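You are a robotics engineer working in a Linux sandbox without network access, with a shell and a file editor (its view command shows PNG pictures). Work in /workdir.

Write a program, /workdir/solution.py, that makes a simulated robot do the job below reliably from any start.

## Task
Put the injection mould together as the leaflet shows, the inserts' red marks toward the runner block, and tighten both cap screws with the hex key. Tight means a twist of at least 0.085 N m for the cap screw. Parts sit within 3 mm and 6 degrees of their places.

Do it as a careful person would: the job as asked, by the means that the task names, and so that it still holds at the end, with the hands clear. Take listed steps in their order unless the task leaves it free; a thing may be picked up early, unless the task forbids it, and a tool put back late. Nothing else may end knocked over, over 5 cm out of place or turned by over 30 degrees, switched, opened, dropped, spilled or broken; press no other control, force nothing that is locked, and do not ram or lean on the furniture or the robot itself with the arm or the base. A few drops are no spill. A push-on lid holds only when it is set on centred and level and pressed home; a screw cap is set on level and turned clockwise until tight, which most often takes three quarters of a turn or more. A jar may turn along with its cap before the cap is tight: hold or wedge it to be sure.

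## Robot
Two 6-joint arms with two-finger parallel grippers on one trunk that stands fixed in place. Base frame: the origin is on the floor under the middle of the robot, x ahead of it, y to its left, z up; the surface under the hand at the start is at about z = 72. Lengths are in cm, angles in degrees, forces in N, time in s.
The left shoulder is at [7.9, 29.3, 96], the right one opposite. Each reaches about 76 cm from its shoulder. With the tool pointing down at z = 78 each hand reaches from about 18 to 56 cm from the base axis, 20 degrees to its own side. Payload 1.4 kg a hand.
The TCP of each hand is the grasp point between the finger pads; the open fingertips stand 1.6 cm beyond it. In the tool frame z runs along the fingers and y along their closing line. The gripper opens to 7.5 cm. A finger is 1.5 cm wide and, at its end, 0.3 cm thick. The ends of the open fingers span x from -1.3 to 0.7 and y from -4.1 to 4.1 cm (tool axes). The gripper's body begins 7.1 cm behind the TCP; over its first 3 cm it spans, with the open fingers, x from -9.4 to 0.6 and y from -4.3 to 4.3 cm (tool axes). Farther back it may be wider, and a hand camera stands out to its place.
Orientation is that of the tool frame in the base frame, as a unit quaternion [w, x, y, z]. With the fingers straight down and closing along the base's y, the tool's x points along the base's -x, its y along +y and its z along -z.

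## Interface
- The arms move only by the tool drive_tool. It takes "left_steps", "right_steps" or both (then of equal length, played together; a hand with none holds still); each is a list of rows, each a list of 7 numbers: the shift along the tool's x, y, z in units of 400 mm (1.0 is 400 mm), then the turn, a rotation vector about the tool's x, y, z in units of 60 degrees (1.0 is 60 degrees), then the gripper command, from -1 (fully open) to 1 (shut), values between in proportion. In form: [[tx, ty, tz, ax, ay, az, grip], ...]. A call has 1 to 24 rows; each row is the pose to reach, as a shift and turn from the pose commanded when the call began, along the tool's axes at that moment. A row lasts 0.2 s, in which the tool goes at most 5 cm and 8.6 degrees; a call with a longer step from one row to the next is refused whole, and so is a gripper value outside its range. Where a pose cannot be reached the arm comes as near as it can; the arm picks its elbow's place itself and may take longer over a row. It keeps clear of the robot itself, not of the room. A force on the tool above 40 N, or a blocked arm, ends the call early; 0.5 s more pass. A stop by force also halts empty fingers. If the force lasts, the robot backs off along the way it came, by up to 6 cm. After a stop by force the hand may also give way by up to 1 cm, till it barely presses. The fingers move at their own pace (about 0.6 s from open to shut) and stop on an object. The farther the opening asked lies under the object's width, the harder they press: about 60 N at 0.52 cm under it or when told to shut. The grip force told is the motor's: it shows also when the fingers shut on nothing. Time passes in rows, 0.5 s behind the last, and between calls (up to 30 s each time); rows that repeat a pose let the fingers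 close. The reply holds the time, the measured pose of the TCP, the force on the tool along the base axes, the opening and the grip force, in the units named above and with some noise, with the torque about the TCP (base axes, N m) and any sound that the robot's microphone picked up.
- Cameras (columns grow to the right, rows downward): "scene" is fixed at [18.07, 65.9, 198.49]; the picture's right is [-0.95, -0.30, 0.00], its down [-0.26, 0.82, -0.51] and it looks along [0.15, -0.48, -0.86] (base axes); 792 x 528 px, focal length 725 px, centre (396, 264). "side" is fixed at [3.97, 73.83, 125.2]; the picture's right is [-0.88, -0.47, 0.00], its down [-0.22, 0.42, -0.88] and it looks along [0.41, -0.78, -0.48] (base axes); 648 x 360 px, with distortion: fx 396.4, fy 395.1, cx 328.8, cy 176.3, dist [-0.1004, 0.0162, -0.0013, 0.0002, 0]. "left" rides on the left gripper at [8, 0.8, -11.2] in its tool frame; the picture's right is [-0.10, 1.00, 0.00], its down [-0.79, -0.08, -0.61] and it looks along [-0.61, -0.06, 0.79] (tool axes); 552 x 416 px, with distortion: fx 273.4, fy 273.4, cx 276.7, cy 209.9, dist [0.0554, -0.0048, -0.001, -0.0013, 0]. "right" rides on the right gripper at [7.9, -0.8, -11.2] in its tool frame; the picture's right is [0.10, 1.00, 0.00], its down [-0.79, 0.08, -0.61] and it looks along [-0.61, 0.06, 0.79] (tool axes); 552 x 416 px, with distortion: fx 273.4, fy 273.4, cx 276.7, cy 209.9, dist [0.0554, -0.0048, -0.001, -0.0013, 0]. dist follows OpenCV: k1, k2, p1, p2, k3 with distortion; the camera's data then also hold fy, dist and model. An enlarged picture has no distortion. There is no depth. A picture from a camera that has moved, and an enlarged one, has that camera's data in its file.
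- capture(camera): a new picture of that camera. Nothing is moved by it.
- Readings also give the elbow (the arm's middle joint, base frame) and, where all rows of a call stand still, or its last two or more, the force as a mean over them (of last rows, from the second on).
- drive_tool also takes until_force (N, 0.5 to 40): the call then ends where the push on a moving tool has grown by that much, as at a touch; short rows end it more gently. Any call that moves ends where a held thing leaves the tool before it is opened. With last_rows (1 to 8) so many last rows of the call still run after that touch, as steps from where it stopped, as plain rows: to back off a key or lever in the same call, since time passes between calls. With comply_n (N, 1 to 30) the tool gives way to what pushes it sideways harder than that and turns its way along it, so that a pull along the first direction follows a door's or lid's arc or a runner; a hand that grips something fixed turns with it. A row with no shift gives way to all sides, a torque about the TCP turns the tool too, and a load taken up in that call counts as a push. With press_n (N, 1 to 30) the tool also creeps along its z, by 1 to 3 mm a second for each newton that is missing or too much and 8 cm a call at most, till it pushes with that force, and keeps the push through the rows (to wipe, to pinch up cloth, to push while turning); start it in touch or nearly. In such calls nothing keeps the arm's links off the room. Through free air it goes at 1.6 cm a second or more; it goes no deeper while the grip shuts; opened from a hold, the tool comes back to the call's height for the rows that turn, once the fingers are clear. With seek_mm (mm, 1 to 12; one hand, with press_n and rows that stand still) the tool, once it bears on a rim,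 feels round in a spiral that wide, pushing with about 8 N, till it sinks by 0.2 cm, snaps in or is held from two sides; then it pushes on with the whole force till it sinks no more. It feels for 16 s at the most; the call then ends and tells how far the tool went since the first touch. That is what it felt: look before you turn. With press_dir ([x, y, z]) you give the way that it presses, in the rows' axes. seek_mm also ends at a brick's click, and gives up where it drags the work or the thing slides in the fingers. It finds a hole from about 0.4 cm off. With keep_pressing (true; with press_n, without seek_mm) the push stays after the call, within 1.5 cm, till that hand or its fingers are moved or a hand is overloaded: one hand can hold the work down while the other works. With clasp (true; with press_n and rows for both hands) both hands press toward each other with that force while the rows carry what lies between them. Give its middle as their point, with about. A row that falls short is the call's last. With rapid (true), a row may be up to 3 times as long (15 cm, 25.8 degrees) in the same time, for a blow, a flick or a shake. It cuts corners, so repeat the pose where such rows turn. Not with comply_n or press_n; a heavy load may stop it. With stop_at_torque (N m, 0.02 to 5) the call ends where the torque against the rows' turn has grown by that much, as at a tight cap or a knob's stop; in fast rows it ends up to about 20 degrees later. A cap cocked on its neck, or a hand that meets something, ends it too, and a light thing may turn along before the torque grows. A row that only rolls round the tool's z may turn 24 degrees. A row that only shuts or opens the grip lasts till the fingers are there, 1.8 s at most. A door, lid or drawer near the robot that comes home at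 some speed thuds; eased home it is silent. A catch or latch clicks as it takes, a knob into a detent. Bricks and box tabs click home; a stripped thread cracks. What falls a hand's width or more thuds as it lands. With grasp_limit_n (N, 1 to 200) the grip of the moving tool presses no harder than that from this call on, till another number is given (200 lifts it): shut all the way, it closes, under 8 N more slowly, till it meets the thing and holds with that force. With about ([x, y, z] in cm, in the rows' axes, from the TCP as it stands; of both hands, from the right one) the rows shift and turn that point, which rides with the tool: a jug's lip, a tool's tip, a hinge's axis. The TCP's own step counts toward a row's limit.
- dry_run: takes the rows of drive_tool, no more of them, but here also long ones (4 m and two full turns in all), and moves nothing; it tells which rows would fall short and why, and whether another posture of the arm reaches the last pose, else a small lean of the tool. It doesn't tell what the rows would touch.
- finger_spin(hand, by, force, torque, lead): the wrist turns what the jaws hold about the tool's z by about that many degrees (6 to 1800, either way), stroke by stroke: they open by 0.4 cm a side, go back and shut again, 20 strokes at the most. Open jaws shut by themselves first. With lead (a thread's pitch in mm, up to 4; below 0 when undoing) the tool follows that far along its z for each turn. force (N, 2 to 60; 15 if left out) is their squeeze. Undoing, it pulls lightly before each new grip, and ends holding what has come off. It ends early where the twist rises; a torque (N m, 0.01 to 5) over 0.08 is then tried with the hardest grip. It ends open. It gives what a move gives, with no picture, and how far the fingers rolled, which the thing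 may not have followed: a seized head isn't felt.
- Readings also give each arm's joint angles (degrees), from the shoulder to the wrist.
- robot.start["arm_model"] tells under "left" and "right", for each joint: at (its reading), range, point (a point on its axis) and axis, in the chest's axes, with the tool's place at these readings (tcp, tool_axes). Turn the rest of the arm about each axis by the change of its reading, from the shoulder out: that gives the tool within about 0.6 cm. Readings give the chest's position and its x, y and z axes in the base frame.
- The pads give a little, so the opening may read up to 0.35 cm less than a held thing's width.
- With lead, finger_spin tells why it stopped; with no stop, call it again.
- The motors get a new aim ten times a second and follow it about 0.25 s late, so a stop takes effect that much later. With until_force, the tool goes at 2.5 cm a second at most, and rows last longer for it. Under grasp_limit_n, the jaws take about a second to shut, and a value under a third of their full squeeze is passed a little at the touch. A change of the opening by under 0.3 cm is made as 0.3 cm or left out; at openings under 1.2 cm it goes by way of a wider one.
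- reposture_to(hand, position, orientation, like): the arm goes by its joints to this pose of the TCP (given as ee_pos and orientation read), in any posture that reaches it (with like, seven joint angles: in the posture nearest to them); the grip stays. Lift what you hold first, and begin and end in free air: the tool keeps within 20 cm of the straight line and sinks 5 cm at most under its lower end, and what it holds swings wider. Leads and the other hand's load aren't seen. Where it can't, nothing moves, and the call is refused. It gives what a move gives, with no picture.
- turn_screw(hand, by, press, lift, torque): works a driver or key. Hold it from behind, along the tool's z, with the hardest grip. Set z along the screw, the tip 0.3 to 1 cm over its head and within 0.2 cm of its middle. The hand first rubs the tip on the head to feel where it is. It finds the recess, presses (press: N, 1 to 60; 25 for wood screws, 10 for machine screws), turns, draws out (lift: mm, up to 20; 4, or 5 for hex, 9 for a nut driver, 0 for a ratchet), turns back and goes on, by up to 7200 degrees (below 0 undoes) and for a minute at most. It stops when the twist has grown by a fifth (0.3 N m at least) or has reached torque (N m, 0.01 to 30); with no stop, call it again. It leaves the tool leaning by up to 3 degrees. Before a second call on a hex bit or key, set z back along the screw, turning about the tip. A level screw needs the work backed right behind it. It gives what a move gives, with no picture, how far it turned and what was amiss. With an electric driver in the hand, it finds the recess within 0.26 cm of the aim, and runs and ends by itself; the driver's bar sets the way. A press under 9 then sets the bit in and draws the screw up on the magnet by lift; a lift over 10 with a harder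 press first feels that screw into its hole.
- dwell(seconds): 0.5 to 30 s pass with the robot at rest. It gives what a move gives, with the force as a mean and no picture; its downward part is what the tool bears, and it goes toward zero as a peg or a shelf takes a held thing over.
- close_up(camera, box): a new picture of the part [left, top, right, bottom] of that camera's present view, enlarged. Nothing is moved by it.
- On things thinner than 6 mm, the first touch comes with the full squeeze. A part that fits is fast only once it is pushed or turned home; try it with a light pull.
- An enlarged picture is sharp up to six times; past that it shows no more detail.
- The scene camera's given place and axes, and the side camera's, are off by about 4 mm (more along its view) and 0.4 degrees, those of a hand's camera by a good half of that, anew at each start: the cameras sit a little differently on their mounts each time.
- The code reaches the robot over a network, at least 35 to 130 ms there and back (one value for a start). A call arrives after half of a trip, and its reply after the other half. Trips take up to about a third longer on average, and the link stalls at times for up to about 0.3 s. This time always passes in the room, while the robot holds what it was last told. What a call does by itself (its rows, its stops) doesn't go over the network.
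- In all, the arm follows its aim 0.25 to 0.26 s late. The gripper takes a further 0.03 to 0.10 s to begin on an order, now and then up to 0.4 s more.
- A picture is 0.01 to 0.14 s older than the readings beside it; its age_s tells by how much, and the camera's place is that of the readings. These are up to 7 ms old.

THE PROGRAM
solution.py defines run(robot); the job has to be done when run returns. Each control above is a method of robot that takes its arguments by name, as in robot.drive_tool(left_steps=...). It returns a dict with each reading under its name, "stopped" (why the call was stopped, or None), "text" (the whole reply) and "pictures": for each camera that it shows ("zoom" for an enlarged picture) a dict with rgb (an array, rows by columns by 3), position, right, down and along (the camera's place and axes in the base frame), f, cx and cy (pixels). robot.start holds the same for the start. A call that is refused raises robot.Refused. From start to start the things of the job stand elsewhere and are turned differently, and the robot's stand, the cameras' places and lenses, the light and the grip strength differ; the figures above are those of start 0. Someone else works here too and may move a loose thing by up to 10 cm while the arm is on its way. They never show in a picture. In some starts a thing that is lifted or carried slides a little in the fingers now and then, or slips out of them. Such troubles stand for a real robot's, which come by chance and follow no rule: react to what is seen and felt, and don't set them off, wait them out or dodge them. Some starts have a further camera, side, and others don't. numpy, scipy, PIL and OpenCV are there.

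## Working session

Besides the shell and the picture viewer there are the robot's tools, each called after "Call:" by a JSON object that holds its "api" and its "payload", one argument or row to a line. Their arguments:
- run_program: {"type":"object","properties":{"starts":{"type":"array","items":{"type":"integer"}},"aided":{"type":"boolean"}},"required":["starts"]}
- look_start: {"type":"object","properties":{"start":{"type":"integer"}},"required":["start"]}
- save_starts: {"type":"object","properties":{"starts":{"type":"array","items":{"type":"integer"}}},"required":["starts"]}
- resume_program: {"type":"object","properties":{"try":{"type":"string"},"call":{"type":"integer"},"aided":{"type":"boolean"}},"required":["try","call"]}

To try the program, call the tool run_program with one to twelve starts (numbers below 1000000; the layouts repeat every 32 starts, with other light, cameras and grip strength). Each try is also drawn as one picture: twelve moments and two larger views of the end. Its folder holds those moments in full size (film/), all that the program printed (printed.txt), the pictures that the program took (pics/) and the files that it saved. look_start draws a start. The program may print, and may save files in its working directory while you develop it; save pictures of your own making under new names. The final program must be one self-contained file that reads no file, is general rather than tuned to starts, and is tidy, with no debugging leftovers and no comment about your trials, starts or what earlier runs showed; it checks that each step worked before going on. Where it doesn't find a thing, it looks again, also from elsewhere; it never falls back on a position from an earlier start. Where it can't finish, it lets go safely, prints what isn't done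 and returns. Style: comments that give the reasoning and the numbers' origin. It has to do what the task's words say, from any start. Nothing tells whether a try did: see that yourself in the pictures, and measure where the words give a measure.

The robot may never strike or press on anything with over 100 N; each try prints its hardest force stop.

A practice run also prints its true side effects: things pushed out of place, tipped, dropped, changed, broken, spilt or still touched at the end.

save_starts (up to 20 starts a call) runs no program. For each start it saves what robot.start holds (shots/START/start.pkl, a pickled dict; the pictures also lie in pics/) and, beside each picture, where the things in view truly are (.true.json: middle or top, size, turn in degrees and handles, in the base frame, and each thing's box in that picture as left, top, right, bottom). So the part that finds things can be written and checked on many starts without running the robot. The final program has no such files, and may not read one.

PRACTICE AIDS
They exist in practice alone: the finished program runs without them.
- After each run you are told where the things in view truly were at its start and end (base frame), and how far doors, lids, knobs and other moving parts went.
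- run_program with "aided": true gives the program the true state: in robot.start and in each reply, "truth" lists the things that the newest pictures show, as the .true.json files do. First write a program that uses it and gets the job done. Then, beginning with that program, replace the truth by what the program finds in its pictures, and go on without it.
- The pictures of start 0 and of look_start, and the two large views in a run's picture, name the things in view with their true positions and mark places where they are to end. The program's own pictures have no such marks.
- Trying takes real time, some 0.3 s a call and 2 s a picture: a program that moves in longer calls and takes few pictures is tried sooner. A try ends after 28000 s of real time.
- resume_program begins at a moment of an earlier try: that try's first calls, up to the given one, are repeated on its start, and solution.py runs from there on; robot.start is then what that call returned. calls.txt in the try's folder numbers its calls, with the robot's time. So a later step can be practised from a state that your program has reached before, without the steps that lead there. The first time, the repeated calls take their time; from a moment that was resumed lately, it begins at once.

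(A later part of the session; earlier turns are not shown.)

Call:
{"api": "run_program", "payload": {
  "starts": [13,14,16,17,19,20,22,23,24,25,29,30],
  "aided": true
}}

```text
start 13: the program ran to its end; ended at 2275 s after 1739 calls; force stops 0; side effects: none; picture: runs/044_start13/film.png
truly, at the start (base frame, cm): guide pillar middle [54.0, 19.5, 76.0], turned -90.0 degrees; guide pillar middle [54.0, 15.0, 76.0], turned -90.0 degrees; guide pillar middle [54.0, 10.5, 76.0], turned -90.0 degrees; guide pillar middle [54.0, 6.0, 76.0], turned -90.0 degrees; brass sprue pin middle [46.5, 5.6, 74.9], turned -90.0 degrees; runner block middle [28.6, -16.2, 74.0], turned 174.0 degrees; cavity insert middle [28.8, 20.6, 74.0], turned 147.0 degrees; cavity insert middle [59.7, 12.9, 74.0], turned 93.0 degrees; core pin middle [42.1, 26.0, 73.3], turned 143.0 degrees; core pin middle [49.4, 15.3, 74.1], turned -84.0 degrees; core pin middle [63.2, 19.7, 73.3], turned 77.0 degrees; core pin middle [42.8, -3.0, 74.1], turned 172.0 degrees; mould plate middle [58.7, -54.1, 73.5], turned 39.0 degrees; sprue bush middle [37.0, -50.0, 75.4], turned -90.0 degrees; locating ring middle [41.6, -58.7, 73.3], turned -14.0 degrees; cap screw middle [54.4, -30.4, 73.2], turned 104.0 degrees
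truly, at the end (base frame, cm): guide pillar middle [42.9, -10.4, 76.2], turned -136.0 degrees; guide pillar middle [42.9, -28.4, 76.2], turned -76.0 degrees; guide pillar middle [46.1, -10.4, 76.2], turned -117.0 degrees; guide pillar middle [46.1, -28.4, 76.2], turned -142.0 degrees; brass sprue pin middle [44.5, -19.5, 75.0], turned -165.0 degrees; runner block middle [44.5, -19.5, 75.6], turned 90.0 degrees; cavity insert middle [44.5, -15.9, 75.6], turned 90.0 degrees; cavity insert middle [44.5, -23.0, 75.6], turned -90.0 degrees; core pin middle [45.4, -15.1, 76.7], turned 38.0 degrees; core pin middle [43.7, -23.7, 76.7], turned -161.0 degrees; core pin middle [43.6, -15.1, 76.7], turned 129.0 degrees; core pin middle [45.4, -23.7, 76.7], turned 117.0 degrees; mould plate middle [44.5, -19.4, 77.5], turned 90.0 degrees; sprue bush middle [44.4, -19.3, 78.2], turned 18.0 degrees; locating ring middle [44.4, -19.4, 78.7], turned 60.0 degrees; cap screw middle [44.5, -26.5, 76.9], turned 95.0 degrees
 ['cap screw off [-1.08 -6.41  0.  ] tilt 85/85 yaw 0', "the cap screw isn't held as it should be", 'The mould is together, and both cap screws are tight.'] 3

start 14: the program ran to its end; ended at 2294 s after 1698 calls; force stops 0; side effects: none; picture: runs/044_start14/film.png
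truly, at the start (base frame, cm): guide pillar middle [49.0, 29.5, 76.0], turned -90.0 degrees; guide pillar middle [49.0, 25.0, 76.0], turned -90.0 degrees; guide pillar middle [49.0, 20.5, 76.0], turned -90.0 degrees; guide pillar middle [49.0, 16.0, 76.0], turned -90.0 degrees; brass sprue pin middle [41.5, 15.6, 74.9], turned -90.0 degrees; runner block middle [37.3, 29.0, 74.0], turned 16.0 degrees; cavity insert middle [28.8, 26.0, 74.0], turned -91.0 degrees; cavity insert middle [22.8, 5.6, 73.9], turned -154.0 degrees; core pin middle [31.7, 3.4, 74.1], turned -127.0 degrees; core pin middle [45.2, 22.0, 74.1], turned 146.0 degrees; core pin middle [54.5, 5.6, 74.1], turned 131.0 degrees; core pin middle [51.9, 18.0, 74.1], turned 24.0 degrees; mould plate middle [24.2, -20.8, 73.5], turned -86.0 degrees; sprue bush middle [32.0, -40.0, 75.4], turned -90.0 degrees; locating ring middle [53.6, -38.8, 73.3], turned 176.0 degrees; cap screw middle [35.6, -45.6, 73.2], turned 170.0 degrees
truly, at the end (base frame, cm): guide pillar middle [37.9, -0.5, 76.2], turned -178.0 degrees; guide pillar middle [38.0, -18.4, 76.2], turned -115.0 degrees; guide pillar middle [41.1, -0.4, 76.2], turned -165.0 degrees; guide pillar middle [41.2, -18.5, 76.2], turned -148.0 degrees; brass sprue pin middle [39.5, -9.4, 75.0], turned -135.0 degrees; runner block middle [39.5, -9.5, 75.6], turned -90.0 degrees; cavity insert middle [39.6, -13.1, 75.6], turned -90.0 degrees; cavity insert middle [39.5, -5.9, 75.6], turned 90.0 degrees; core pin middle [40.4, -13.8, 76.7], turned -171.0 degrees; core pin middle [38.7, -13.8, 76.7], turned 146.0 degrees; core pin middle [38.7, -5.1, 76.7], turned 116.0 degrees; core pin middle [40.4, -5.1, 76.7], turned -9.0 degrees; mould plate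 middle [39.6, -9.5, 77.5], turned -89.0 degrees; sprue bush middle [39.5, -9.5, 78.2], turned 37.0 degrees; locating ring middle [39.5, -9.5, 78.7], turned -26.0 degrees; cap screw middle [39.5, -2.5, 76.9], turned -169.0 degrees
 ['cap screw off [19.34 30.55  0.02] tilt 85/85 yaw 0', 'The mould is together, and both cap screws are tight.'] 2

start 16: the program ran to its end; ended at 2414 s after 1963 calls; force stops 0; side effects: none; picture: runs/044_start16/film.png
truly, at the start (base frame, cm): guide pillar middle [49.0, 24.5, 76.0], turned -90.0 degrees; guide pillar middle [49.0, 20.0, 76.0], turned -90.0 degrees; guide pillar middle [49.0, 15.5, 76.0], turned -90.0 degrees; guide pillar middle [49.0, 11.0, 76.0], turned -90.0 degrees; brass sprue pin middle [41.5, 10.6, 74.9], turned -90.0 degrees; runner block middle [24.9, -7.5, 74.0], turned 161.0 degrees; cavity insert middle [22.1, 17.6, 73.7], turned 84.0 degrees; cavity insert middle [36.6, 19.2, 74.0], turned -115.0 degrees; core pin middle [57.7, 18.9, 73.3], turned 117.0 degrees; core pin middle [25.8, 7.5, 74.1], turned -14.0 degrees; core pin middle [29.9, 1.0, 74.1], turned -8.0 degrees; core pin middle [52.3, -8.5, 74.1], turned -93.0 degrees; mould plate middle [50.0, -41.5, 73.5], turned -88.0 degrees; sprue bush middle [32.0, -45.0, 75.4], turned -90.0 degrees; locating ring middle [60.3, -47.6, 72.5], turned -17.0 degrees; cap screw middle [49.4, -28.9, 73.2], turned 27.0 degrees
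truly, at the end (base frame, cm): guide pillar middle [41.2, -5.5, 76.2], turned -15.0 degrees; guide pillar middle [41.1, -23.4, 76.2], turned -165.0 degrees; guide pillar middle [38.0, -5.4, 76.2], turned -165.0 degrees; guide pillar middle [37.9, -23.4, 76.2], turned -146.0 degrees; brass sprue pin middle [39.5, -14.4, 75.0], turned -165.0 degrees; runner block middle [39.5, -14.5, 75.6], turned 90.0 degrees; cavity insert middle [39.5, -10.8, 75.6], turned 90.0 degrees; cavity insert middle [39.6, -18.1, 75.6], turned -90.0 degrees; core pin middle [40.4, -10.1, 76.7], turned -156.0 degrees; core pin middle [40.4, -18.8, 76.7], turned -59.0 degrees; core pin middle [38.7, -10.1, 76.7], turned -128.0 degrees; core pin middle [38.7, -18.7, 76.7], turned -123.0 degrees; mould plate middle [39.6, -14.5, 77.5], turned 90.0 degrees; sprue bush middle [39.6, -14.5, 78.2], turned 38.0 degrees; locating ring middle [39.5, -14.6, 78.7], turned 86.0 degrees; cap screw middle [39.6, -7.4, 76.9], turned 62.0 degrees
 ['cap screw off [-14.82 -22.1    0.  ] tilt 85/85 yaw 0', 'The mould is together, and both cap screws are tight.'] 2

start 17: the program ran to its end; ended at 2416 s after 1822 calls; force stops 0; side effects: none; picture: runs/044_start17/film.png
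truly, at the start (base frame, cm): guide pillar middle [54.0, 29.5, 76.0], turned -90.0 degrees; guide pillar middle [54.0, 25.0, 76.0], turned -90.0 degrees; guide pillar middle [54.0, 20.5, 76.0], turned -90.0 degrees; guide pillar middle [54.0, 16.0, 76.0], turned -90.0 degrees; brass sprue pin middle [46.5, 15.6, 74.9], turned -90.0 degrees; runner block middle [48.7, 41.1, 73.2], turned -118.0 degrees; cavity insert middle [59.9, 29.6, 74.0], turned -129.0 degrees; cavity insert middle [29.7, -9.3, 74.0], turned -165.0 degrees; core pin middle [34.0, 37.5, 73.3], turned 147.0 degrees; core pin middle [51.5, 16.8, 74.1], turned -158.0 degrees; core pin middle [62.8, 17.8, 72.4], turned -90.0 degrees; core pin middle [37.2, -2.2, 74.1], turned -8.0 degrees; mould plate middle [51.7, -33.9, 73.5], turned 87.0 degrees; sprue bush middle [37.0, -40.0, 75.4], turned -90.0 degrees; locating ring middle [33.9, -18.9, 73.3], turned -139.0 degrees; cap screw middle [31.9, -47.6, 73.2], turned -30.0 degrees
truly, at the end (base frame, cm): guide pillar middle [42.9, -0.5, 76.2], turned 59.0 degrees; guide pillar middle [42.9, -18.5, 76.2], turned -165.0 degrees; guide pillar middle [46.1, -0.4, 76.2], turned -88.0 degrees; guide pillar middle [46.1, -18.5, 76.2], turned 105.0 degrees; runner block middle [44.5, -9.5, 75.6], turned 90.0 degrees; cavity insert middle [44.5, -5.9, 75.6], turned 90.0 degrees; cavity insert middle [44.5, -13.1, 75.6], turned -90.0 degrees; core pin middle [45.3, -5.2, 76.7], turned -155.0 degrees; core pin middle [43.7, -13.8, 76.7], turned 170.0 degrees; core pin middle [43.6, -5.2, 76.7], turned -91.0 degrees; core pin middle [45.4, -13.8, 76.7], turned -23.0 degrees; mould plate middle [44.5, -9.4, 77.5], turned -90.0 degrees; sprue bush middle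 [44.4, -9.4, 78.2], turned 18.0 degrees; locating ring middle [44.4, -9.4, 78.7], turned -131.0 degrees; cap screw middle [44.5, -16.5, 76.9], turned 99.0 degrees; cap screw middle [44.5, -2.5, 76.9], turned -176.0 degrees
 ['cap screw off [19.43 33.62  0.  ] tilt 85/85 yaw 0', 'the locating ring has slipped out of the fingers', 'the hex key has moved in the fingers', 'The mould is together, and both cap screws are tight.'] 4

start 19: the program ran to its end; ended at 2252 s after 1674 calls; force stops 0; side effects: none; picture: runs/044_start19/film.png
truly, at the start (base frame, cm): guide pillar middle [54.0, 24.5, 76.0], turned -90.0 degrees; guide pillar middle [54.0, 20.0, 76.0], turned -90.0 degrees; guide pillar middle [54.0, 15.5, 76.0], turned -90.0 degrees; guide pillar middle [54.0, 11.0, 76.0], turned -90.0 degrees; brass sprue pin middle [46.5, 10.6, 74.9], turned -90.0 degrees; runner block middle [31.4, -11.4, 74.0], turned -112.0 degrees; cavity insert middle [43.1, 34.0, 73.2], turned -96.0 degrees; cavity insert middle [34.9, 2.8, 74.0], turned 125.0 degrees; core pin middle [57.9, 19.9, 74.1], turned -30.0 degrees; core pin middle [35.9, 19.1, 74.1], turned -2.0 degrees; core pin middle [37.8, -3.5, 74.1], turned 111.0 degrees; core pin middle [60.1, 11.6, 74.1], turned 58.0 degrees; mould plate middle [43.8, -59.2, 73.3], turned 174.0 degrees; sprue bush middle [37.0, -45.0, 75.4], turned -90.0 degrees; locating ring middle [37.9, -31.3, 73.3], turned 18.0 degrees; cap screw middle [57.8, -28.8, 73.2], turned 43.0 degrees
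truly, at the end (base frame, cm): guide pillar middle [42.9, -23.5, 76.2], turned 15.0 degrees; guide pillar middle [46.1, -5.5, 76.2], turned -79.0 degrees; guide pillar middle [46.1, -23.5, 76.2], turned 153.0 degrees; guide pillar middle [42.9, -5.5, 76.2], turned -105.0 degrees; brass sprue pin middle [44.5, -14.4, 75.0], turned -75.0 degrees; runner block middle [44.5, -14.5, 75.6], turned -90.0 degrees; cavity insert middle [44.5, -10.9, 75.6], turned 90.0 degrees; cavity insert middle [44.5, -18.1, 75.6], turned -90.0 degrees; core pin middle [45.3, -10.2, 76.7], turned 165.0 degrees; core pin middle [43.7, -18.8, 76.7], turned -48.0 degrees; core pin middle [45.3, -18.8, 76.7], turned 128.0 degrees; core pin middle [43.6, -10.1, 76.7], turned 60.0 degrees; mould plate middle [44.4, -14.4, 77.5], turned -90.0 degrees; sprue bush middle [44.4, -14.4, 78.2], turned 16.0 degrees; locating ring middle [44.3, -14.4, 78.7], turned -158.0 degrees; cap screw middle [44.5, -7.5, 76.9], turned -63.0 degrees
 ['cap screw off [ -8.49 -12.54   0.  ] tilt 85/85 yaw 0', "the runner block isn't where it was", "the cap screw isn't in its place", 'The mould is together, and both cap screws are tight.'] 4

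start 20: the program ran to its end; ended at 2192 s after 1661 calls; force stops 0; side effects: none; picture: runs/044_start20/film.png
truly, at the start (base frame, cm): guide pillar middle [54.0, 34.5, 76.0], turned -90.0 degrees; guide pillar middle [54.0, 30.0, 76.0], turned -90.0 degrees; guide pillar middle [54.0, 25.5, 76.0], turned -90.0 degrees; guide pillar middle [54.0, 21.0, 76.0], turned -90.0 degrees; brass sprue pin middle [46.5, 20.6, 74.9], turned -90.0 degrees; runner block middle [32.9, 11.7, 74.0], turned 83.0 degrees; cavity insert middle [36.6, 24.9, 74.0], turned 128.0 degrees; cavity insert middle [47.4, 11.1, 74.0], turned -162.0 degrees; core pin middle [27.5, 15.5, 73.3], turned 38.0 degrees; core pin middle [61.3, 28.3, 74.1], turned 159.0 degrees; core pin middle [42.4, 9.5, 74.1], turned 34.0 degrees; core pin middle [59.9, 32.7, 74.1], turned 58.0 degrees; mould plate middle [58.2, -35.1, 73.5], turned -89.0 degrees; sprue bush middle [37.0, -35.0, 75.4], turned -90.0 degrees; locating ring middle [43.0, -25.7, 73.3], turned 137.0 degrees; cap screw middle [37.7, -21.6, 73.2], turned 115.0 degrees
truly, at the end (base frame, cm): guide pillar middle [42.9, -13.4, 76.2], turned -148.0 degrees; guide pillar middle [42.9, 4.6, 76.2], turned 92.0 degrees; guide pillar middle [46.1, 4.6, 76.2], turned -116.0 degrees; guide pillar middle [46.1, -13.4, 76.2], turned 105.0 degrees; runner block middle [44.5, -4.5, 75.6], turned -90.0 degrees; cavity insert middle [44.6, -8.0, 75.6], turned -90.0 degrees; cavity insert middle [44.6, -0.8, 75.6], turned 90.0 degrees; core pin middle [43.7, -0.1, 76.7], turned -130.0 degrees; core pin middle [43.7, -8.7, 76.7], turned 143.0 degrees; core pin middle [45.4, -8.8, 76.7], turned -43.0 degrees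; core pin middle [45.4, -0.1, 76.7], turned 15.0 degrees; mould plate middle [44.5, -4.3, 77.5], turned -90.0 degrees; sprue bush middle [44.5, -4.3, 78.2], turned -28.0 degrees; locating ring middle [44.4, -4.4, 78.7], turned -88.0 degrees; cap screw middle [44.5, 2.6, 76.9], turned -155.0 degrees; cap screw middle [44.5, -11.4, 76.9], turned 159.0 degrees
 ['cap screw off [ -1.48 -30.59  -0.8 ] tilt 85/85 yaw 0', 'The mould is together, and both cap screws are tight.'] 2

start 22: the program ran to its end; ended at 2068 s after 1504 calls; force stops 0; side effects: none; picture: runs/044_start22/film.png
truly, at the start (base frame, cm): guide pillar middle [49.0, 19.5, 76.0], turned -90.0 degrees; guide pillar middle [49.0, 15.0, 76.0], turned -90.0 degrees; guide pillar middle [49.0, 10.5, 76.0], turned -90.0 degrees; guide pillar middle [49.0, 6.0, 76.0], turned -90.0 degrees; brass sprue pin middle [41.5, 5.6, 74.9], turned -90.0 degrees; runner block middle [51.1, -8.7, 74.0], turned 86.0 degrees; cavity insert middle [40.6, -0.1, 74.0], turned -7.0 degrees; cavity insert middle [27.7, -10.1, 74.0], turned -75.0 degrees; core pin middle [45.0, 5.4, 74.1], turned -133.0 degrees; core pin middle [41.4, -4.9, 74.1], turned -139.0 degrees; core pin middle [36.9, 11.2, 74.1], turned 76.0 degrees; core pin middle [38.1, 28.0, 73.3], turned -54.0 degrees; mould plate middle [53.5, -53.9, 73.5], turned 59.0 degrees; sprue bush middle [32.0, -50.0, 75.4], turned -90.0 degrees; locating ring middle [23.3, -56.6, 73.3], turned -102.0 degrees; cap screw middle [37.8, -67.4, 72.4], turned 21.0 degrees
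truly, at the end (base frame, cm): guide pillar middle [41.1, -10.4, 76.2], turned -171.0 degrees; guide pillar middle [37.9, -10.4, 76.2], turned 131.0 degrees; guide pillar middle [37.9, -28.4, 76.2], turned -15.0 degrees; guide pillar middle [41.1, -28.4, 76.2], turned -135.0 degrees; brass sprue pin middle [39.5, -19.4, 75.0], turned 46.0 degrees; runner block middle [39.5, -19.5, 75.6], turned 90.0 degrees; cavity insert middle [39.5, -15.9, 75.6], turned 89.0 degrees; cavity insert middle [39.5, -23.1, 75.6], turned -90.0 degrees; core pin middle [38.7, -23.8, 76.7], turned -157.0 degrees; core pin middle [40.4, -15.2, 76.7], turned 178.0 degrees; core pin middle [40.3, -23.8, 76.7], turned -73.0 degrees; core pin middle [38.7, -15.1, 76.7], turned -77.0 degrees; mould plate middle [39.4, -19.4, 77.5], turned -90.0 degrees; sprue bush middle [39.4, -19.4, 78.2], turned 21.0 degrees; locating ring middle [39.3, -19.4, 78.7], turned -11.0 degrees; cap screw middle [39.5, -12.5, 76.9], turned 161.0 degrees
 ['cap screw off [14.59 34.25  0.8 ] tilt 85/85 yaw 0', 'The mould is together, and both cap screws are tight.'] 2

start 23: the program ran to its end; ended at 2005 s after 1504 calls; force stops 0; side effects: none; picture: runs/044_start23/film.png
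truly, at the start (base frame, cm): guide pillar middle [49.0, 34.5, 76.0], turned -90.0 degrees; guide pillar middle [49.0, 30.0, 76.0], turned -90.0 degrees; guide pillar middle [49.0, 25.5, 76.0], turned -90.0 degrees; guide pillar middle [49.0, 21.0, 76.0], turned -90.0 degrees; brass sprue pin middle [41.5, 20.6, 74.9], turned -90.0 degrees; runner block middle [26.5, -1.8, 74.0], turned -100.0 degrees; cavity insert middle [55.4, 26.3, 74.0], turned -3.0 degrees; cavity insert middle [58.4, 43.6, 73.2], turned -132.0 degrees; core pin middle [44.9, 38.2, 74.1], turned -124.0 degrees; core pin middle [48.2, 6.8, 74.1], turned 128.0 degrees; core pin middle [37.6, 20.0, 74.1], turned 27.0 degrees; core pin middle [26.6, 25.6, 74.1], turned 15.0 degrees; mould plate middle [49.6, -43.4, 73.5], turned -2.0 degrees; sprue bush middle [32.0, -35.0, 75.4], turned -90.0 degrees; locating ring middle [25.4, -38.2, 73.3], turned 176.0 degrees; cap screw middle [39.6, -20.9, 73.2], turned 50.0 degrees
truly, at the end (base frame, cm): guide pillar middle [37.9, 4.6, 76.2], turned -174.0 degrees; guide pillar middle [37.9, -13.4, 76.2], turned 147.0 degrees; guide pillar middle [41.1, 4.6, 76.2], turned -112.0 degrees; guide pillar middle [41.1, -13.4, 76.2], turned -165.0 degrees; brass sprue pin middle [39.5, -4.5, 75.0], turned -165.0 degrees; runner block middle [39.5, -4.5, 75.6], turned -90.0 degrees; cavity insert middle [39.5, -0.8, 75.6], turned 90.0 degrees; cavity insert middle [39.5, -8.1, 75.6], turned -90.0 degrees; core pin middle [40.3, -8.8, 76.7], turned -79.0 degrees; core pin middle [40.3, -0.1, 76.7], turned -34.0 degrees; core pin middle [38.6, -8.8, 76.7], turned -83.0 degrees; mould plate middle [39.4, -4.4, 77.5], turned 90.0 degrees; sprue bush middle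 [39.3, -4.4, 78.2], turned 18.0 degrees; locating ring middle [39.3, -4.5, 78.7], turned -23.0 degrees; cap screw middle [39.5, -11.5, 76.9], turned 133.0 degrees; cap screw middle [39.5, 2.5, 76.9], turned 168.0 degrees
 ['cap screw off [ 2.97 -0.4   0.  ] tilt 85/85 yaw 0', "the runner block isn't where it was", 'The mould is together, and both cap screws are tight.'] 3

start 24: the program ran to its end; ended at 2536 s after 1832 calls; force stops 0; side effects: none; picture: runs/044_start24/film.png
truly, at the start (base frame, cm): guide pillar middle [49.0, 29.5, 76.0], turned -90.0 degrees; guide pillar middle [49.0, 25.0, 76.0], turned -90.0 degrees; guide pillar middle [49.0, 20.5, 76.0], turned -90.0 degrees; guide pillar middle [49.0, 16.0, 76.0], turned -90.0 degrees; brass sprue pin middle [41.5, 15.6, 74.9], turned -90.0 degrees; runner block middle [53.0, 7.3, 74.0], turned 102.0 degrees; cavity insert middle [35.5, 29.9, 74.0], turned -50.0 degrees; cavity insert middle [22.6, -3.8, 73.8], turned 88.0 degrees; core pin middle [29.3, 35.6, 73.3], turned 156.0 degrees; core pin middle [55.3, 10.4, 74.1], turned 2.0 degrees; core pin middle [27.3, 11.3, 74.1], turned -87.0 degrees; core pin middle [22.3, 1.0, 73.3], turned -51.0 degrees; mould plate middle [54.0, -42.8, 73.5], turned -127.0 degrees; sprue bush middle [32.0, -40.0, 75.4], turned -90.0 degrees; locating ring middle [32.6, -52.4, 73.3], turned -153.0 degrees; cap screw middle [51.2, -27.0, 73.2], turned 179.0 degrees
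truly, at the end (base frame, cm): guide pillar middle [38.0, -0.4, 76.2], turned -172.0 degrees; guide pillar middle [37.9, -18.4, 76.2], turned -122.0 degrees; guide pillar middle [41.1, -0.4, 76.2], turned -165.0 degrees; guide pillar middle [41.1, -18.4, 76.2], turned -135.0 degrees; brass sprue pin middle [39.5, -9.5, 75.0], turned -135.0 degrees; runner block middle [39.5, -9.4, 75.6], turned -90.0 degrees; cavity insert middle [39.5, -13.0, 75.6], turned -90.0 degrees; cavity insert middle [39.5, -5.8, 75.6], turned 90.0 degrees; core pin middle [40.4, -5.1, 76.7], turned 4.0 degrees; core pin middle [38.7, -13.7, 76.7], turned -30.0 degrees; core pin middle [38.7, -5.1, 76.7], turned 161.0 degrees; core pin middle [40.4, -13.7, 76.7], turned -94.0 degrees; mould plate middle [39.5, -9.3, 77.5], turned 90.0 degrees; sprue bush middle [39.4, -9.3, 78.2], turned 21.0 degrees; locating ring middle [39.4, -9.4, 78.7], turned -38.0 degrees; cap screw middle [39.5, -2.4, 76.9], turned -177.0 degrees
 ['cap screw off [-27.51   9.71  -0.1 ] tilt 80/85 yaw 0', 'the cavity insert has slipped out of the fingers', 'The mould is together, and both cap screws are tight.'] 3

start 25: the program ran to its end; ended at 2949 s after 2107 calls; force stops 0; side effects: none; picture: runs/044_start25/film.png
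truly, at the start (base frame, cm): guide pillar middle [49.0, 19.5, 76.0], turned -90.0 degrees; guide pillar middle [49.0, 15.0, 76.0], turned -90.0 degrees; guide pillar middle [49.0, 10.5, 76.0], turned -90.0 degrees; guide pillar middle [49.0, 6.0, 76.0], turned -90.0 degrees; brass sprue pin middle [41.5, 5.6, 74.9], turned -90.0 degrees; runner block middle [22.2, 18.1, 73.7], turned -75.0 degrees; cavity insert middle [30.8, -1.9, 74.0], turned -93.0 degrees; cavity insert middle [52.7, -7.3, 74.0], turned 137.0 degrees; core pin middle [38.4, 4.8, 74.1], turned 42.0 degrees; core pin middle [43.5, -3.4, 74.1], turned 119.0 degrees; core pin middle [52.1, 1.7, 74.1], turned 107.0 degrees; core pin middle [54.5, 15.6, 74.1], turned 165.0 degrees; mould plate middle [50.0, -31.4, 73.5], turned -92.0 degrees; sprue bush middle [32.0, -50.0, 75.4], turned -90.0 degrees; locating ring middle [52.4, -47.9, 73.3], turned 36.0 degrees; cap screw middle [25.8, -45.4, 73.2], turned 40.0 degrees
truly, at the end (base frame, cm): guide pillar middle [41.1, -10.5, 76.2], turned -170.0 degrees; guide pillar middle [37.9, -10.5, 76.2], turned 130.0 degrees; guide pillar middle [37.9, -28.5, 76.2], turned -15.0 degrees; guide pillar middle [41.1, -28.5, 76.2], turned -135.0 degrees; runner block middle [39.5, -19.5, 75.6], turned -90.0 degrees; cavity insert middle [39.5, -15.9, 75.6], turned 90.0 degrees; cavity insert middle [39.5, -23.1, 75.6], turned -90.0 degrees; core pin middle [40.3, -15.2, 76.7], turned 52.0 degrees; core pin middle [40.3, -23.8, 76.7], turned 46.0 degrees; core pin middle [38.6, -23.8, 76.7], turned 77.0 degrees; core pin middle [38.6, -15.2, 76.7], turned 161.0 degrees; mould plate middle [39.4, -19.4, 77.5], turned -90.0 degrees; sprue bush middle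 [31.0, -57.3, 73.9], turned -117.0 degrees; locating ring middle [52.4, -47.9, 73.3], turned 36.0 degrees; cap screw middle [39.5, -12.5, 76.9], turned -148.0 degrees; cap screw middle [39.5, -26.5, 76.9], turned 142.0 degrees
 ['cap screw off [18.09 -1.89  0.  ] tilt 85/85 yaw 0', 'the sprue bush has slipped out of the fingers', 'no sprue bush is to be found', 'Not done: fitting a sprue bush; fitting a locating ring; tightening a '] 4

start 29: the program ran to its end; ended at 2087 s after 1652 calls; force stops 0; side effects: none; picture: runs/044_start29/film.png
truly, at the start (base frame, cm): guide pillar middle [54.0, 24.5, 76.0], turned -90.0 degrees; guide pillar middle [54.0, 20.0, 76.0], turned -90.0 degrees; guide pillar middle [54.0, 15.5, 76.0], turned -90.0 degrees; guide pillar middle [54.0, 11.0, 76.0], turned -90.0 degrees; brass sprue pin middle [46.5, 10.6, 74.9], turned -90.0 degrees; runner block middle [58.1, -7.5, 74.0], turned -157.0 degrees; cavity insert middle [29.2, -8.0, 74.0], turned 83.0 degrees; cavity insert middle [29.8, 36.3, 73.2], turned 29.0 degrees; core pin middle [41.3, 17.7, 74.1], turned 180.0 degrees; core pin middle [41.7, 34.7, 73.3], turned 39.0 degrees; core pin middle [29.0, -0.4, 74.1], turned 165.0 degrees; core pin middle [31.5, -3.7, 74.1], turned 107.0 degrees; mould plate middle [53.6, -46.6, 73.5], turned -93.0 degrees; sprue bush middle [37.0, -45.0, 75.4], turned -90.0 degrees; locating ring middle [30.0, -41.3, 73.3], turned 174.0 degrees; cap screw middle [47.9, -36.5, 73.2], turned -177.0 degrees
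truly, at the end (base frame, cm): guide pillar middle [42.9, -5.4, 76.2], turned -165.0 degrees; guide pillar middle [42.9, -23.4, 76.2], turned 15.0 degrees; guide pillar middle [46.1, -5.4, 76.2], turned 105.0 degrees; guide pillar middle [46.1, -23.4, 76.2], turned -138.0 degrees; brass sprue pin middle [44.5, -14.5, 75.0], turned -45.0 degrees; runner block middle [44.5, -14.5, 75.6], turned -90.0 degrees; cavity insert middle [44.5, -18.1, 75.6], turned -90.0 degrees; cavity insert middle [44.5, -10.9, 75.6], turned 90.0 degrees; core pin middle [43.7, -18.8, 76.7], turned 136.0 degrees; core pin middle [43.6, -10.1, 76.7], turned -81.0 degrees; core pin middle [45.3, -10.1, 76.7], turned 36.0 degrees; core pin middle [45.3, -18.8, 76.7], turned 76.0 degrees; mould plate middle [44.5, -14.4, 77.5], turned -90.0 degrees; sprue bush middle [44.4, -14.4, 78.2], turned 7.0 degrees; locating ring middle [44.4, -14.4, 78.7], turned -67.0 degrees; cap screw middle [44.5, -7.5, 76.9], turned -162.0 degrees
 ['cap screw off [ 7.74 15.63  0.  ] tilt 85/85 yaw 0', 'The mould is together, and both cap screws are tight.'] 2

start 30: the program ran to its end; ended at 2224 s after 1617 calls; force stops 0; side effects: none; picture: runs/044_start30/film.png
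truly, at the start (base frame, cm): guide pillar middle [54.0, 24.5, 76.0], turned -90.0 degrees; guide pillar middle [54.0, 20.0, 76.0], turned -90.0 degrees; guide pillar middle [54.0, 15.5, 76.0], turned -90.0 degrees; guide pillar middle [54.0, 11.0, 76.0], turned -90.0 degrees; brass sprue pin middle [46.5, 10.6, 74.9], turned -90.0 degrees; runner block middle [27.3, 17.3, 73.2], turned -1.0 degrees; cavity insert middle [47.4, 35.6, 73.2], turned -133.0 degrees; cavity insert middle [41.0, 11.4, 74.0], turned 52.0 degrees; core pin middle [36.8, -4.4, 74.1], turned 103.0 degrees; core pin middle [56.8, -2.4, 74.1], turned -170.0 degrees; core pin middle [57.2, 9.4, 74.1], turned -15.0 degrees; core pin middle [33.4, -13.6, 74.1], turned -27.0 degrees; mould plate middle [57.3, -26.9, 73.5], turned 94.0 degrees; sprue bush middle [37.0, -45.0, 75.4], turned -90.0 degrees; locating ring middle [35.2, -27.1, 73.3], turned 123.0 degrees; cap screw middle [34.5, -58.6, 72.8], turned -177.0 degrees
truly, at the end (base frame, cm): guide pillar middle [42.9, -23.4, 76.2], turned -45.0 degrees; guide pillar middle [46.1, -5.4, 76.2], turned 94.0 degrees; guide pillar middle [42.9, -5.4, 76.2], turned -115.0 degrees; guide pillar middle [46.1, -23.4, 76.2], turned -144.0 degrees; brass sprue pin middle [44.5, -14.5, 75.0], turned -45.0 degrees; runner block middle [44.5, -14.5, 75.6], turned -90.0 degrees; cavity insert middle [44.6, -18.1, 75.6], turned -90.0 degrees; cavity insert middle [44.5, -10.8, 75.6], turned 90.0 degrees; core pin middle [45.4, -10.2, 76.7], turned -15.0 degrees; core pin middle [43.7, -18.8, 76.7], turned 172.0 degrees; core pin middle [43.6, -10.1, 76.7], turned -65.0 degrees; core pin middle [45.4, -18.8, 76.7], turned -40.0 degrees; mould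 plate middle [44.5, -14.4, 77.5], turned 90.0 degrees; sprue bush middle [44.4, -14.4, 78.2], turned 36.0 degrees; locating ring middle [44.4, -14.4, 78.7], turned -177.0 degrees; cap screw middle [44.5, -7.5, 76.9], turned -129.0 degrees
 ['cap screw off [-11.41  50.55  -0.4 ] tilt 85/102 yaw 0', 'cap screw off [-11.43  51.73  -0.4 ] tilt 85/102 yaw 0', "the cap screw isn't where it was", "the cap screw isn't where it was", 'The mould is together, and both cap screws are tight.'] 5
```

```bash
cd /workdir; for s in 25 17 24; do echo "== $s"; grep -n -B14 -A6 'slipped out' runs/044_start$s/log.txt | grep -v certainty | cut -c1-200; done
```

```text
== 25
1930-> take sprue bush
1931-    follow 28 [ -74.23    2.37    1.14   -3.04   -1.65 -135.33] err [ 0.02  0.06  0.42 -0.13 -0.35  0.54] tip [-0.28  0.08 -0.18]
1932-  look #962 right t=1750.5 ok=True 270/279 [ 0.01 -0.02  0.03  0.01 -0.12  0.01]
1933-  track #963 sprue bush True 0.76/331 [ 0.01  0.01 -0.06  0.03  0.14  0.05]
1934-    follow 4 [-0.05  2.64  0.47 -3.3   0.52 -0.28] err [-0.08  0.15  0.16  0.02 -0.03 -0.12] tip [-0.14  0.07 -0.13]
1935-  track #964 sprue bush True 0.81/337 [ 0.05 -0.03 -0.04  0.05  0.22 -0.04]
1936-    jerk [-0.36  0.    0.  ] -> [-0.06 -0.    0.02 -0.38  0.02 -0.  ]
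1937-  track #965 sprue bush True 0.77/337 [ 0.04 -0.01 -0.05  0.1   0.2  -0.01]
1938-    follow 3 [-0.04  1.95  0.56 -2.47  0.09  0.25] err [ 0.03  0.14  0.13 -0.03 -0.09  0.15] tip [-0.11  0.07 -0.12]
1939-  track #966 sprue bush True 0.91/339 [ 0.   -0.   -0.05 -0.06  0.12  0.01]
1940-    follow 5 [ 0.06 -4.5  -2.    6.5   0.   -0.06] err [-0.02 -0.   -0.27  0.12  0.12  0.06] tip [ 0.11 -0.07  0.09]
1941-  track #967 sprue bush True 0.93/272 [0.03 0.01 0.02 0.14 0.01 0.  ]
1942-    STOP drive_tool stopped in row 5 (right hand): the held thing left the tool; the commanded pose is now the measured one
1943-    TEXT 1323 stopped in row 5 (right hand): the held thing left the tool; the commanded pose is now the measured one
1944:PRINT the sprue bush has slipped out of the fingers
1945-> recover sprue bush
1946-    follow 5 [ 0.06 -2.96 -4.06  7.03  0.   -0.06] err [ 0.05 -0.06  0.05 -0.13  0.   -0.04] tip [0.05 0.   0.01]
1947-  look #968 right t=1765.9 ok=True 275/281 [-0.02 -0.    0.02  0.04 -0.03 -0.05]
1948-  track #969 sprue bush False 0.08/330 [0. 0. 0. 0. 0. 0.]
1949-  track #970 sprue bush False 0.16/368 [0. 0. 0. 0. 0. 0.]
1950-  track #971 sprue bush False 0.15/379 [0. 0. 0. 0. 0. 0.]
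== 17
2172-=== STEP 18 fitting a locating ring t 1934.6 call 1411 cpu 113
2173-PLAN locating ring [-10.59  -9.38   0.55] [('right', 0, 0, (6.6, 6.6), array([0. , 0. , 5.4]), '')]
2174-> take locating ring
2175-    follow 21 [  0.34 -22.75  52.96 -29.21  -0.01  44.62] err [ 0.18  0.25  0.13  0.1  -0.02 -0.61] tip [-0.26 -0.02 -0.14]
2176-  look #1235 right t=1942.4 ok=True 231/235 [-0.07  0.01 -0.13 -0.08 -0.42  0.05]
2177-  track #1236 locating ring True 0.90/259 [-0.07 -0.03  0.08  0.47 -0.16  0.01]
2178-    follow 4 [-0.52  3.63  0.59 -4.22  0.17  0.95] err [ 0.16 -0.17  0.41  0.13 -0.01  0.06] tip [-0.29 -0.08 -0.01]
2179-  track #1237 locating ring True 0.87/263 [-0.04  0.04  0.06  0.47 -0.08  0.  ]
2180-    jerk [-0.62 -0.   -0.  ] -> [ 0.13 -0.02 -0.02 -0.6  -0.08 -0.1 ]
2181-  track #1238 locating ring True 0.90/262 [ 0.03  0.01  0.07  0.39 -0.11 -0.01]
2182-    follow 3 [-0.09  2.63  0.06 -2.46  0.   -0.16] err [ 0.07 -0.11  0.03 -0.16 -0.01 -0.03] tip [0.06 0.08 0.04]
2183-  track #1239 locating ring True 0.89/258 [-0.07  0.01  0.06  0.38 -0.09 -0.01]
2184-    jerk [ 0.27 -0.17 -0.  ] -> [-0.06 -0.   -0.    0.2  -0.08 -0.  ]
2185-  track #1240 locating ring True 0.89/259 [-0.06 -0.02  0.06  0.31  0.   -0.04]
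2186:PRINT the locating ring has slipped out of the fingers
2187-> recover locating ring
2188-    follow 5 [-0.02 -5.13 -2.59  7.72  0.    0.02] err [ 0.01 -0.21  0.29 -0.39 -0.11  0.08] tip [ 0.03 -0.02 -0.01]
2189-  look #1241 right t=1956.3 ok=True 240/245 [ 0.04 -0.03  0.    0.14  0.03  0.02]
2190-  track #1242 locating ring True 0.85/258 [-0.01 -0.06  0.06  0.09  0.16 -0.02]
2191-  track #1243 locating ring True 0.83/258 [-0.   -0.02  0.04  0.24  0.12 -0.  ]
== 24
1830-    follow 27 [ 72.79 -41.11  13.42  23.33  -0.01 -20.5 ] err [-0.16 -0.43 -0.03  0.51  0.53 -0.01] tip [-0.22  0.    0.18]
1831-    follow 23 [ 80.91  54.66 -37.7  -10.39  -0.15   2.71] err [-0.11 -0.87  0.31 -0.49 -0.04  0.48] tip [0.26 0.16 0.46]
1832-  look #1422 right t=746.0 ok=True 270/270 [ 0.03 -0.17  0.05  0.05  0.02  0.12]
1833-  track #1423 cavity insert True 0.88/379 [ 0.03  0.03 -0.09  0.58  0.33  0.11]
1834-    follow 5 [ 0.59  2.53  1.7  -3.51 -0.39 -0.71] err [-0.15 -0.05  0.18 -0.19  0.16 -0.28] tip [ 0.02 -0.04 -0.04]
1835-  track #1424 cavity insert True 0.93/379 [-0.   -0.03 -0.1   0.56  0.21  0.16]
1836-    follow 3 [ 0.23  1.68  0.49 -2.01 -0.15  0.36] err [-0.15  0.18  0.09 -0.3   0.05  0.15] tip [ 0.1  -0.06 -0.17]
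1837-  track #1425 cavity insert True 0.92/381 [-0.15  0.   -0.11  0.6   0.35 -0.02]
1838-    follow 1 [ 0.26 -0.28 -0.18  0.35 -0.07 -0.27] err [-0.14  0.15  0.21 -0.3   0.08 -0.13] tip [ 0.02 -0.09 -0.19]
1839-  track #1426 cavity insert True 0.92/381 [-0.07  0.02 -0.09  0.62  0.37 -0.07]
1840-    follow 5 [-0.08 -3.66 -1.85  5.51 -0.    0.08] err [-0.11 -0.13  0.37 -0.1   0.    0.02] tip [-0.01 -0.16 -0.04]
1841-  track #1427 cavity insert True 0.90/324 [ 0.01  0.    0.02  0.07 -0.02  0.19]
1842-    STOP drive_tool stopped in row 10 (right hand): the held thing left the tool; the commanded pose is now the measured one
1843-    TEXT 570 stopped in row 10 (right hand): the held thing left the tool; the commanded pose is now the measured one
1844:PRINT the cavity insert has slipped out of the fingers
1845-> recover cavity insert
1846-    follow 5 [-0.07 -2.32 -4.47  6.8   0.    0.07] err [ 0.04  0.03  0.3  -0.27 -0.01  0.03] tip [-0.04 -0.01 -0.14]
1847-  look #1428 right t=763.9 ok=True 387/404 [-0.09  0.08 -0.03 -0.19  0.05  0.02]
1848-  track #1429 cavity insert False 0.48/429 [0. 0. 0. 0. 0. 0.]
1849-  track #1430 cavity insert True 0.59/432 [-0.04 -0.03 -0.14  0.22  2.22  0.4 ]
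1850-  track #1431 cavity insert True 0.70/428 [ 0.06  0.02 -0.06  0.24 -0.12 -0.08]
```

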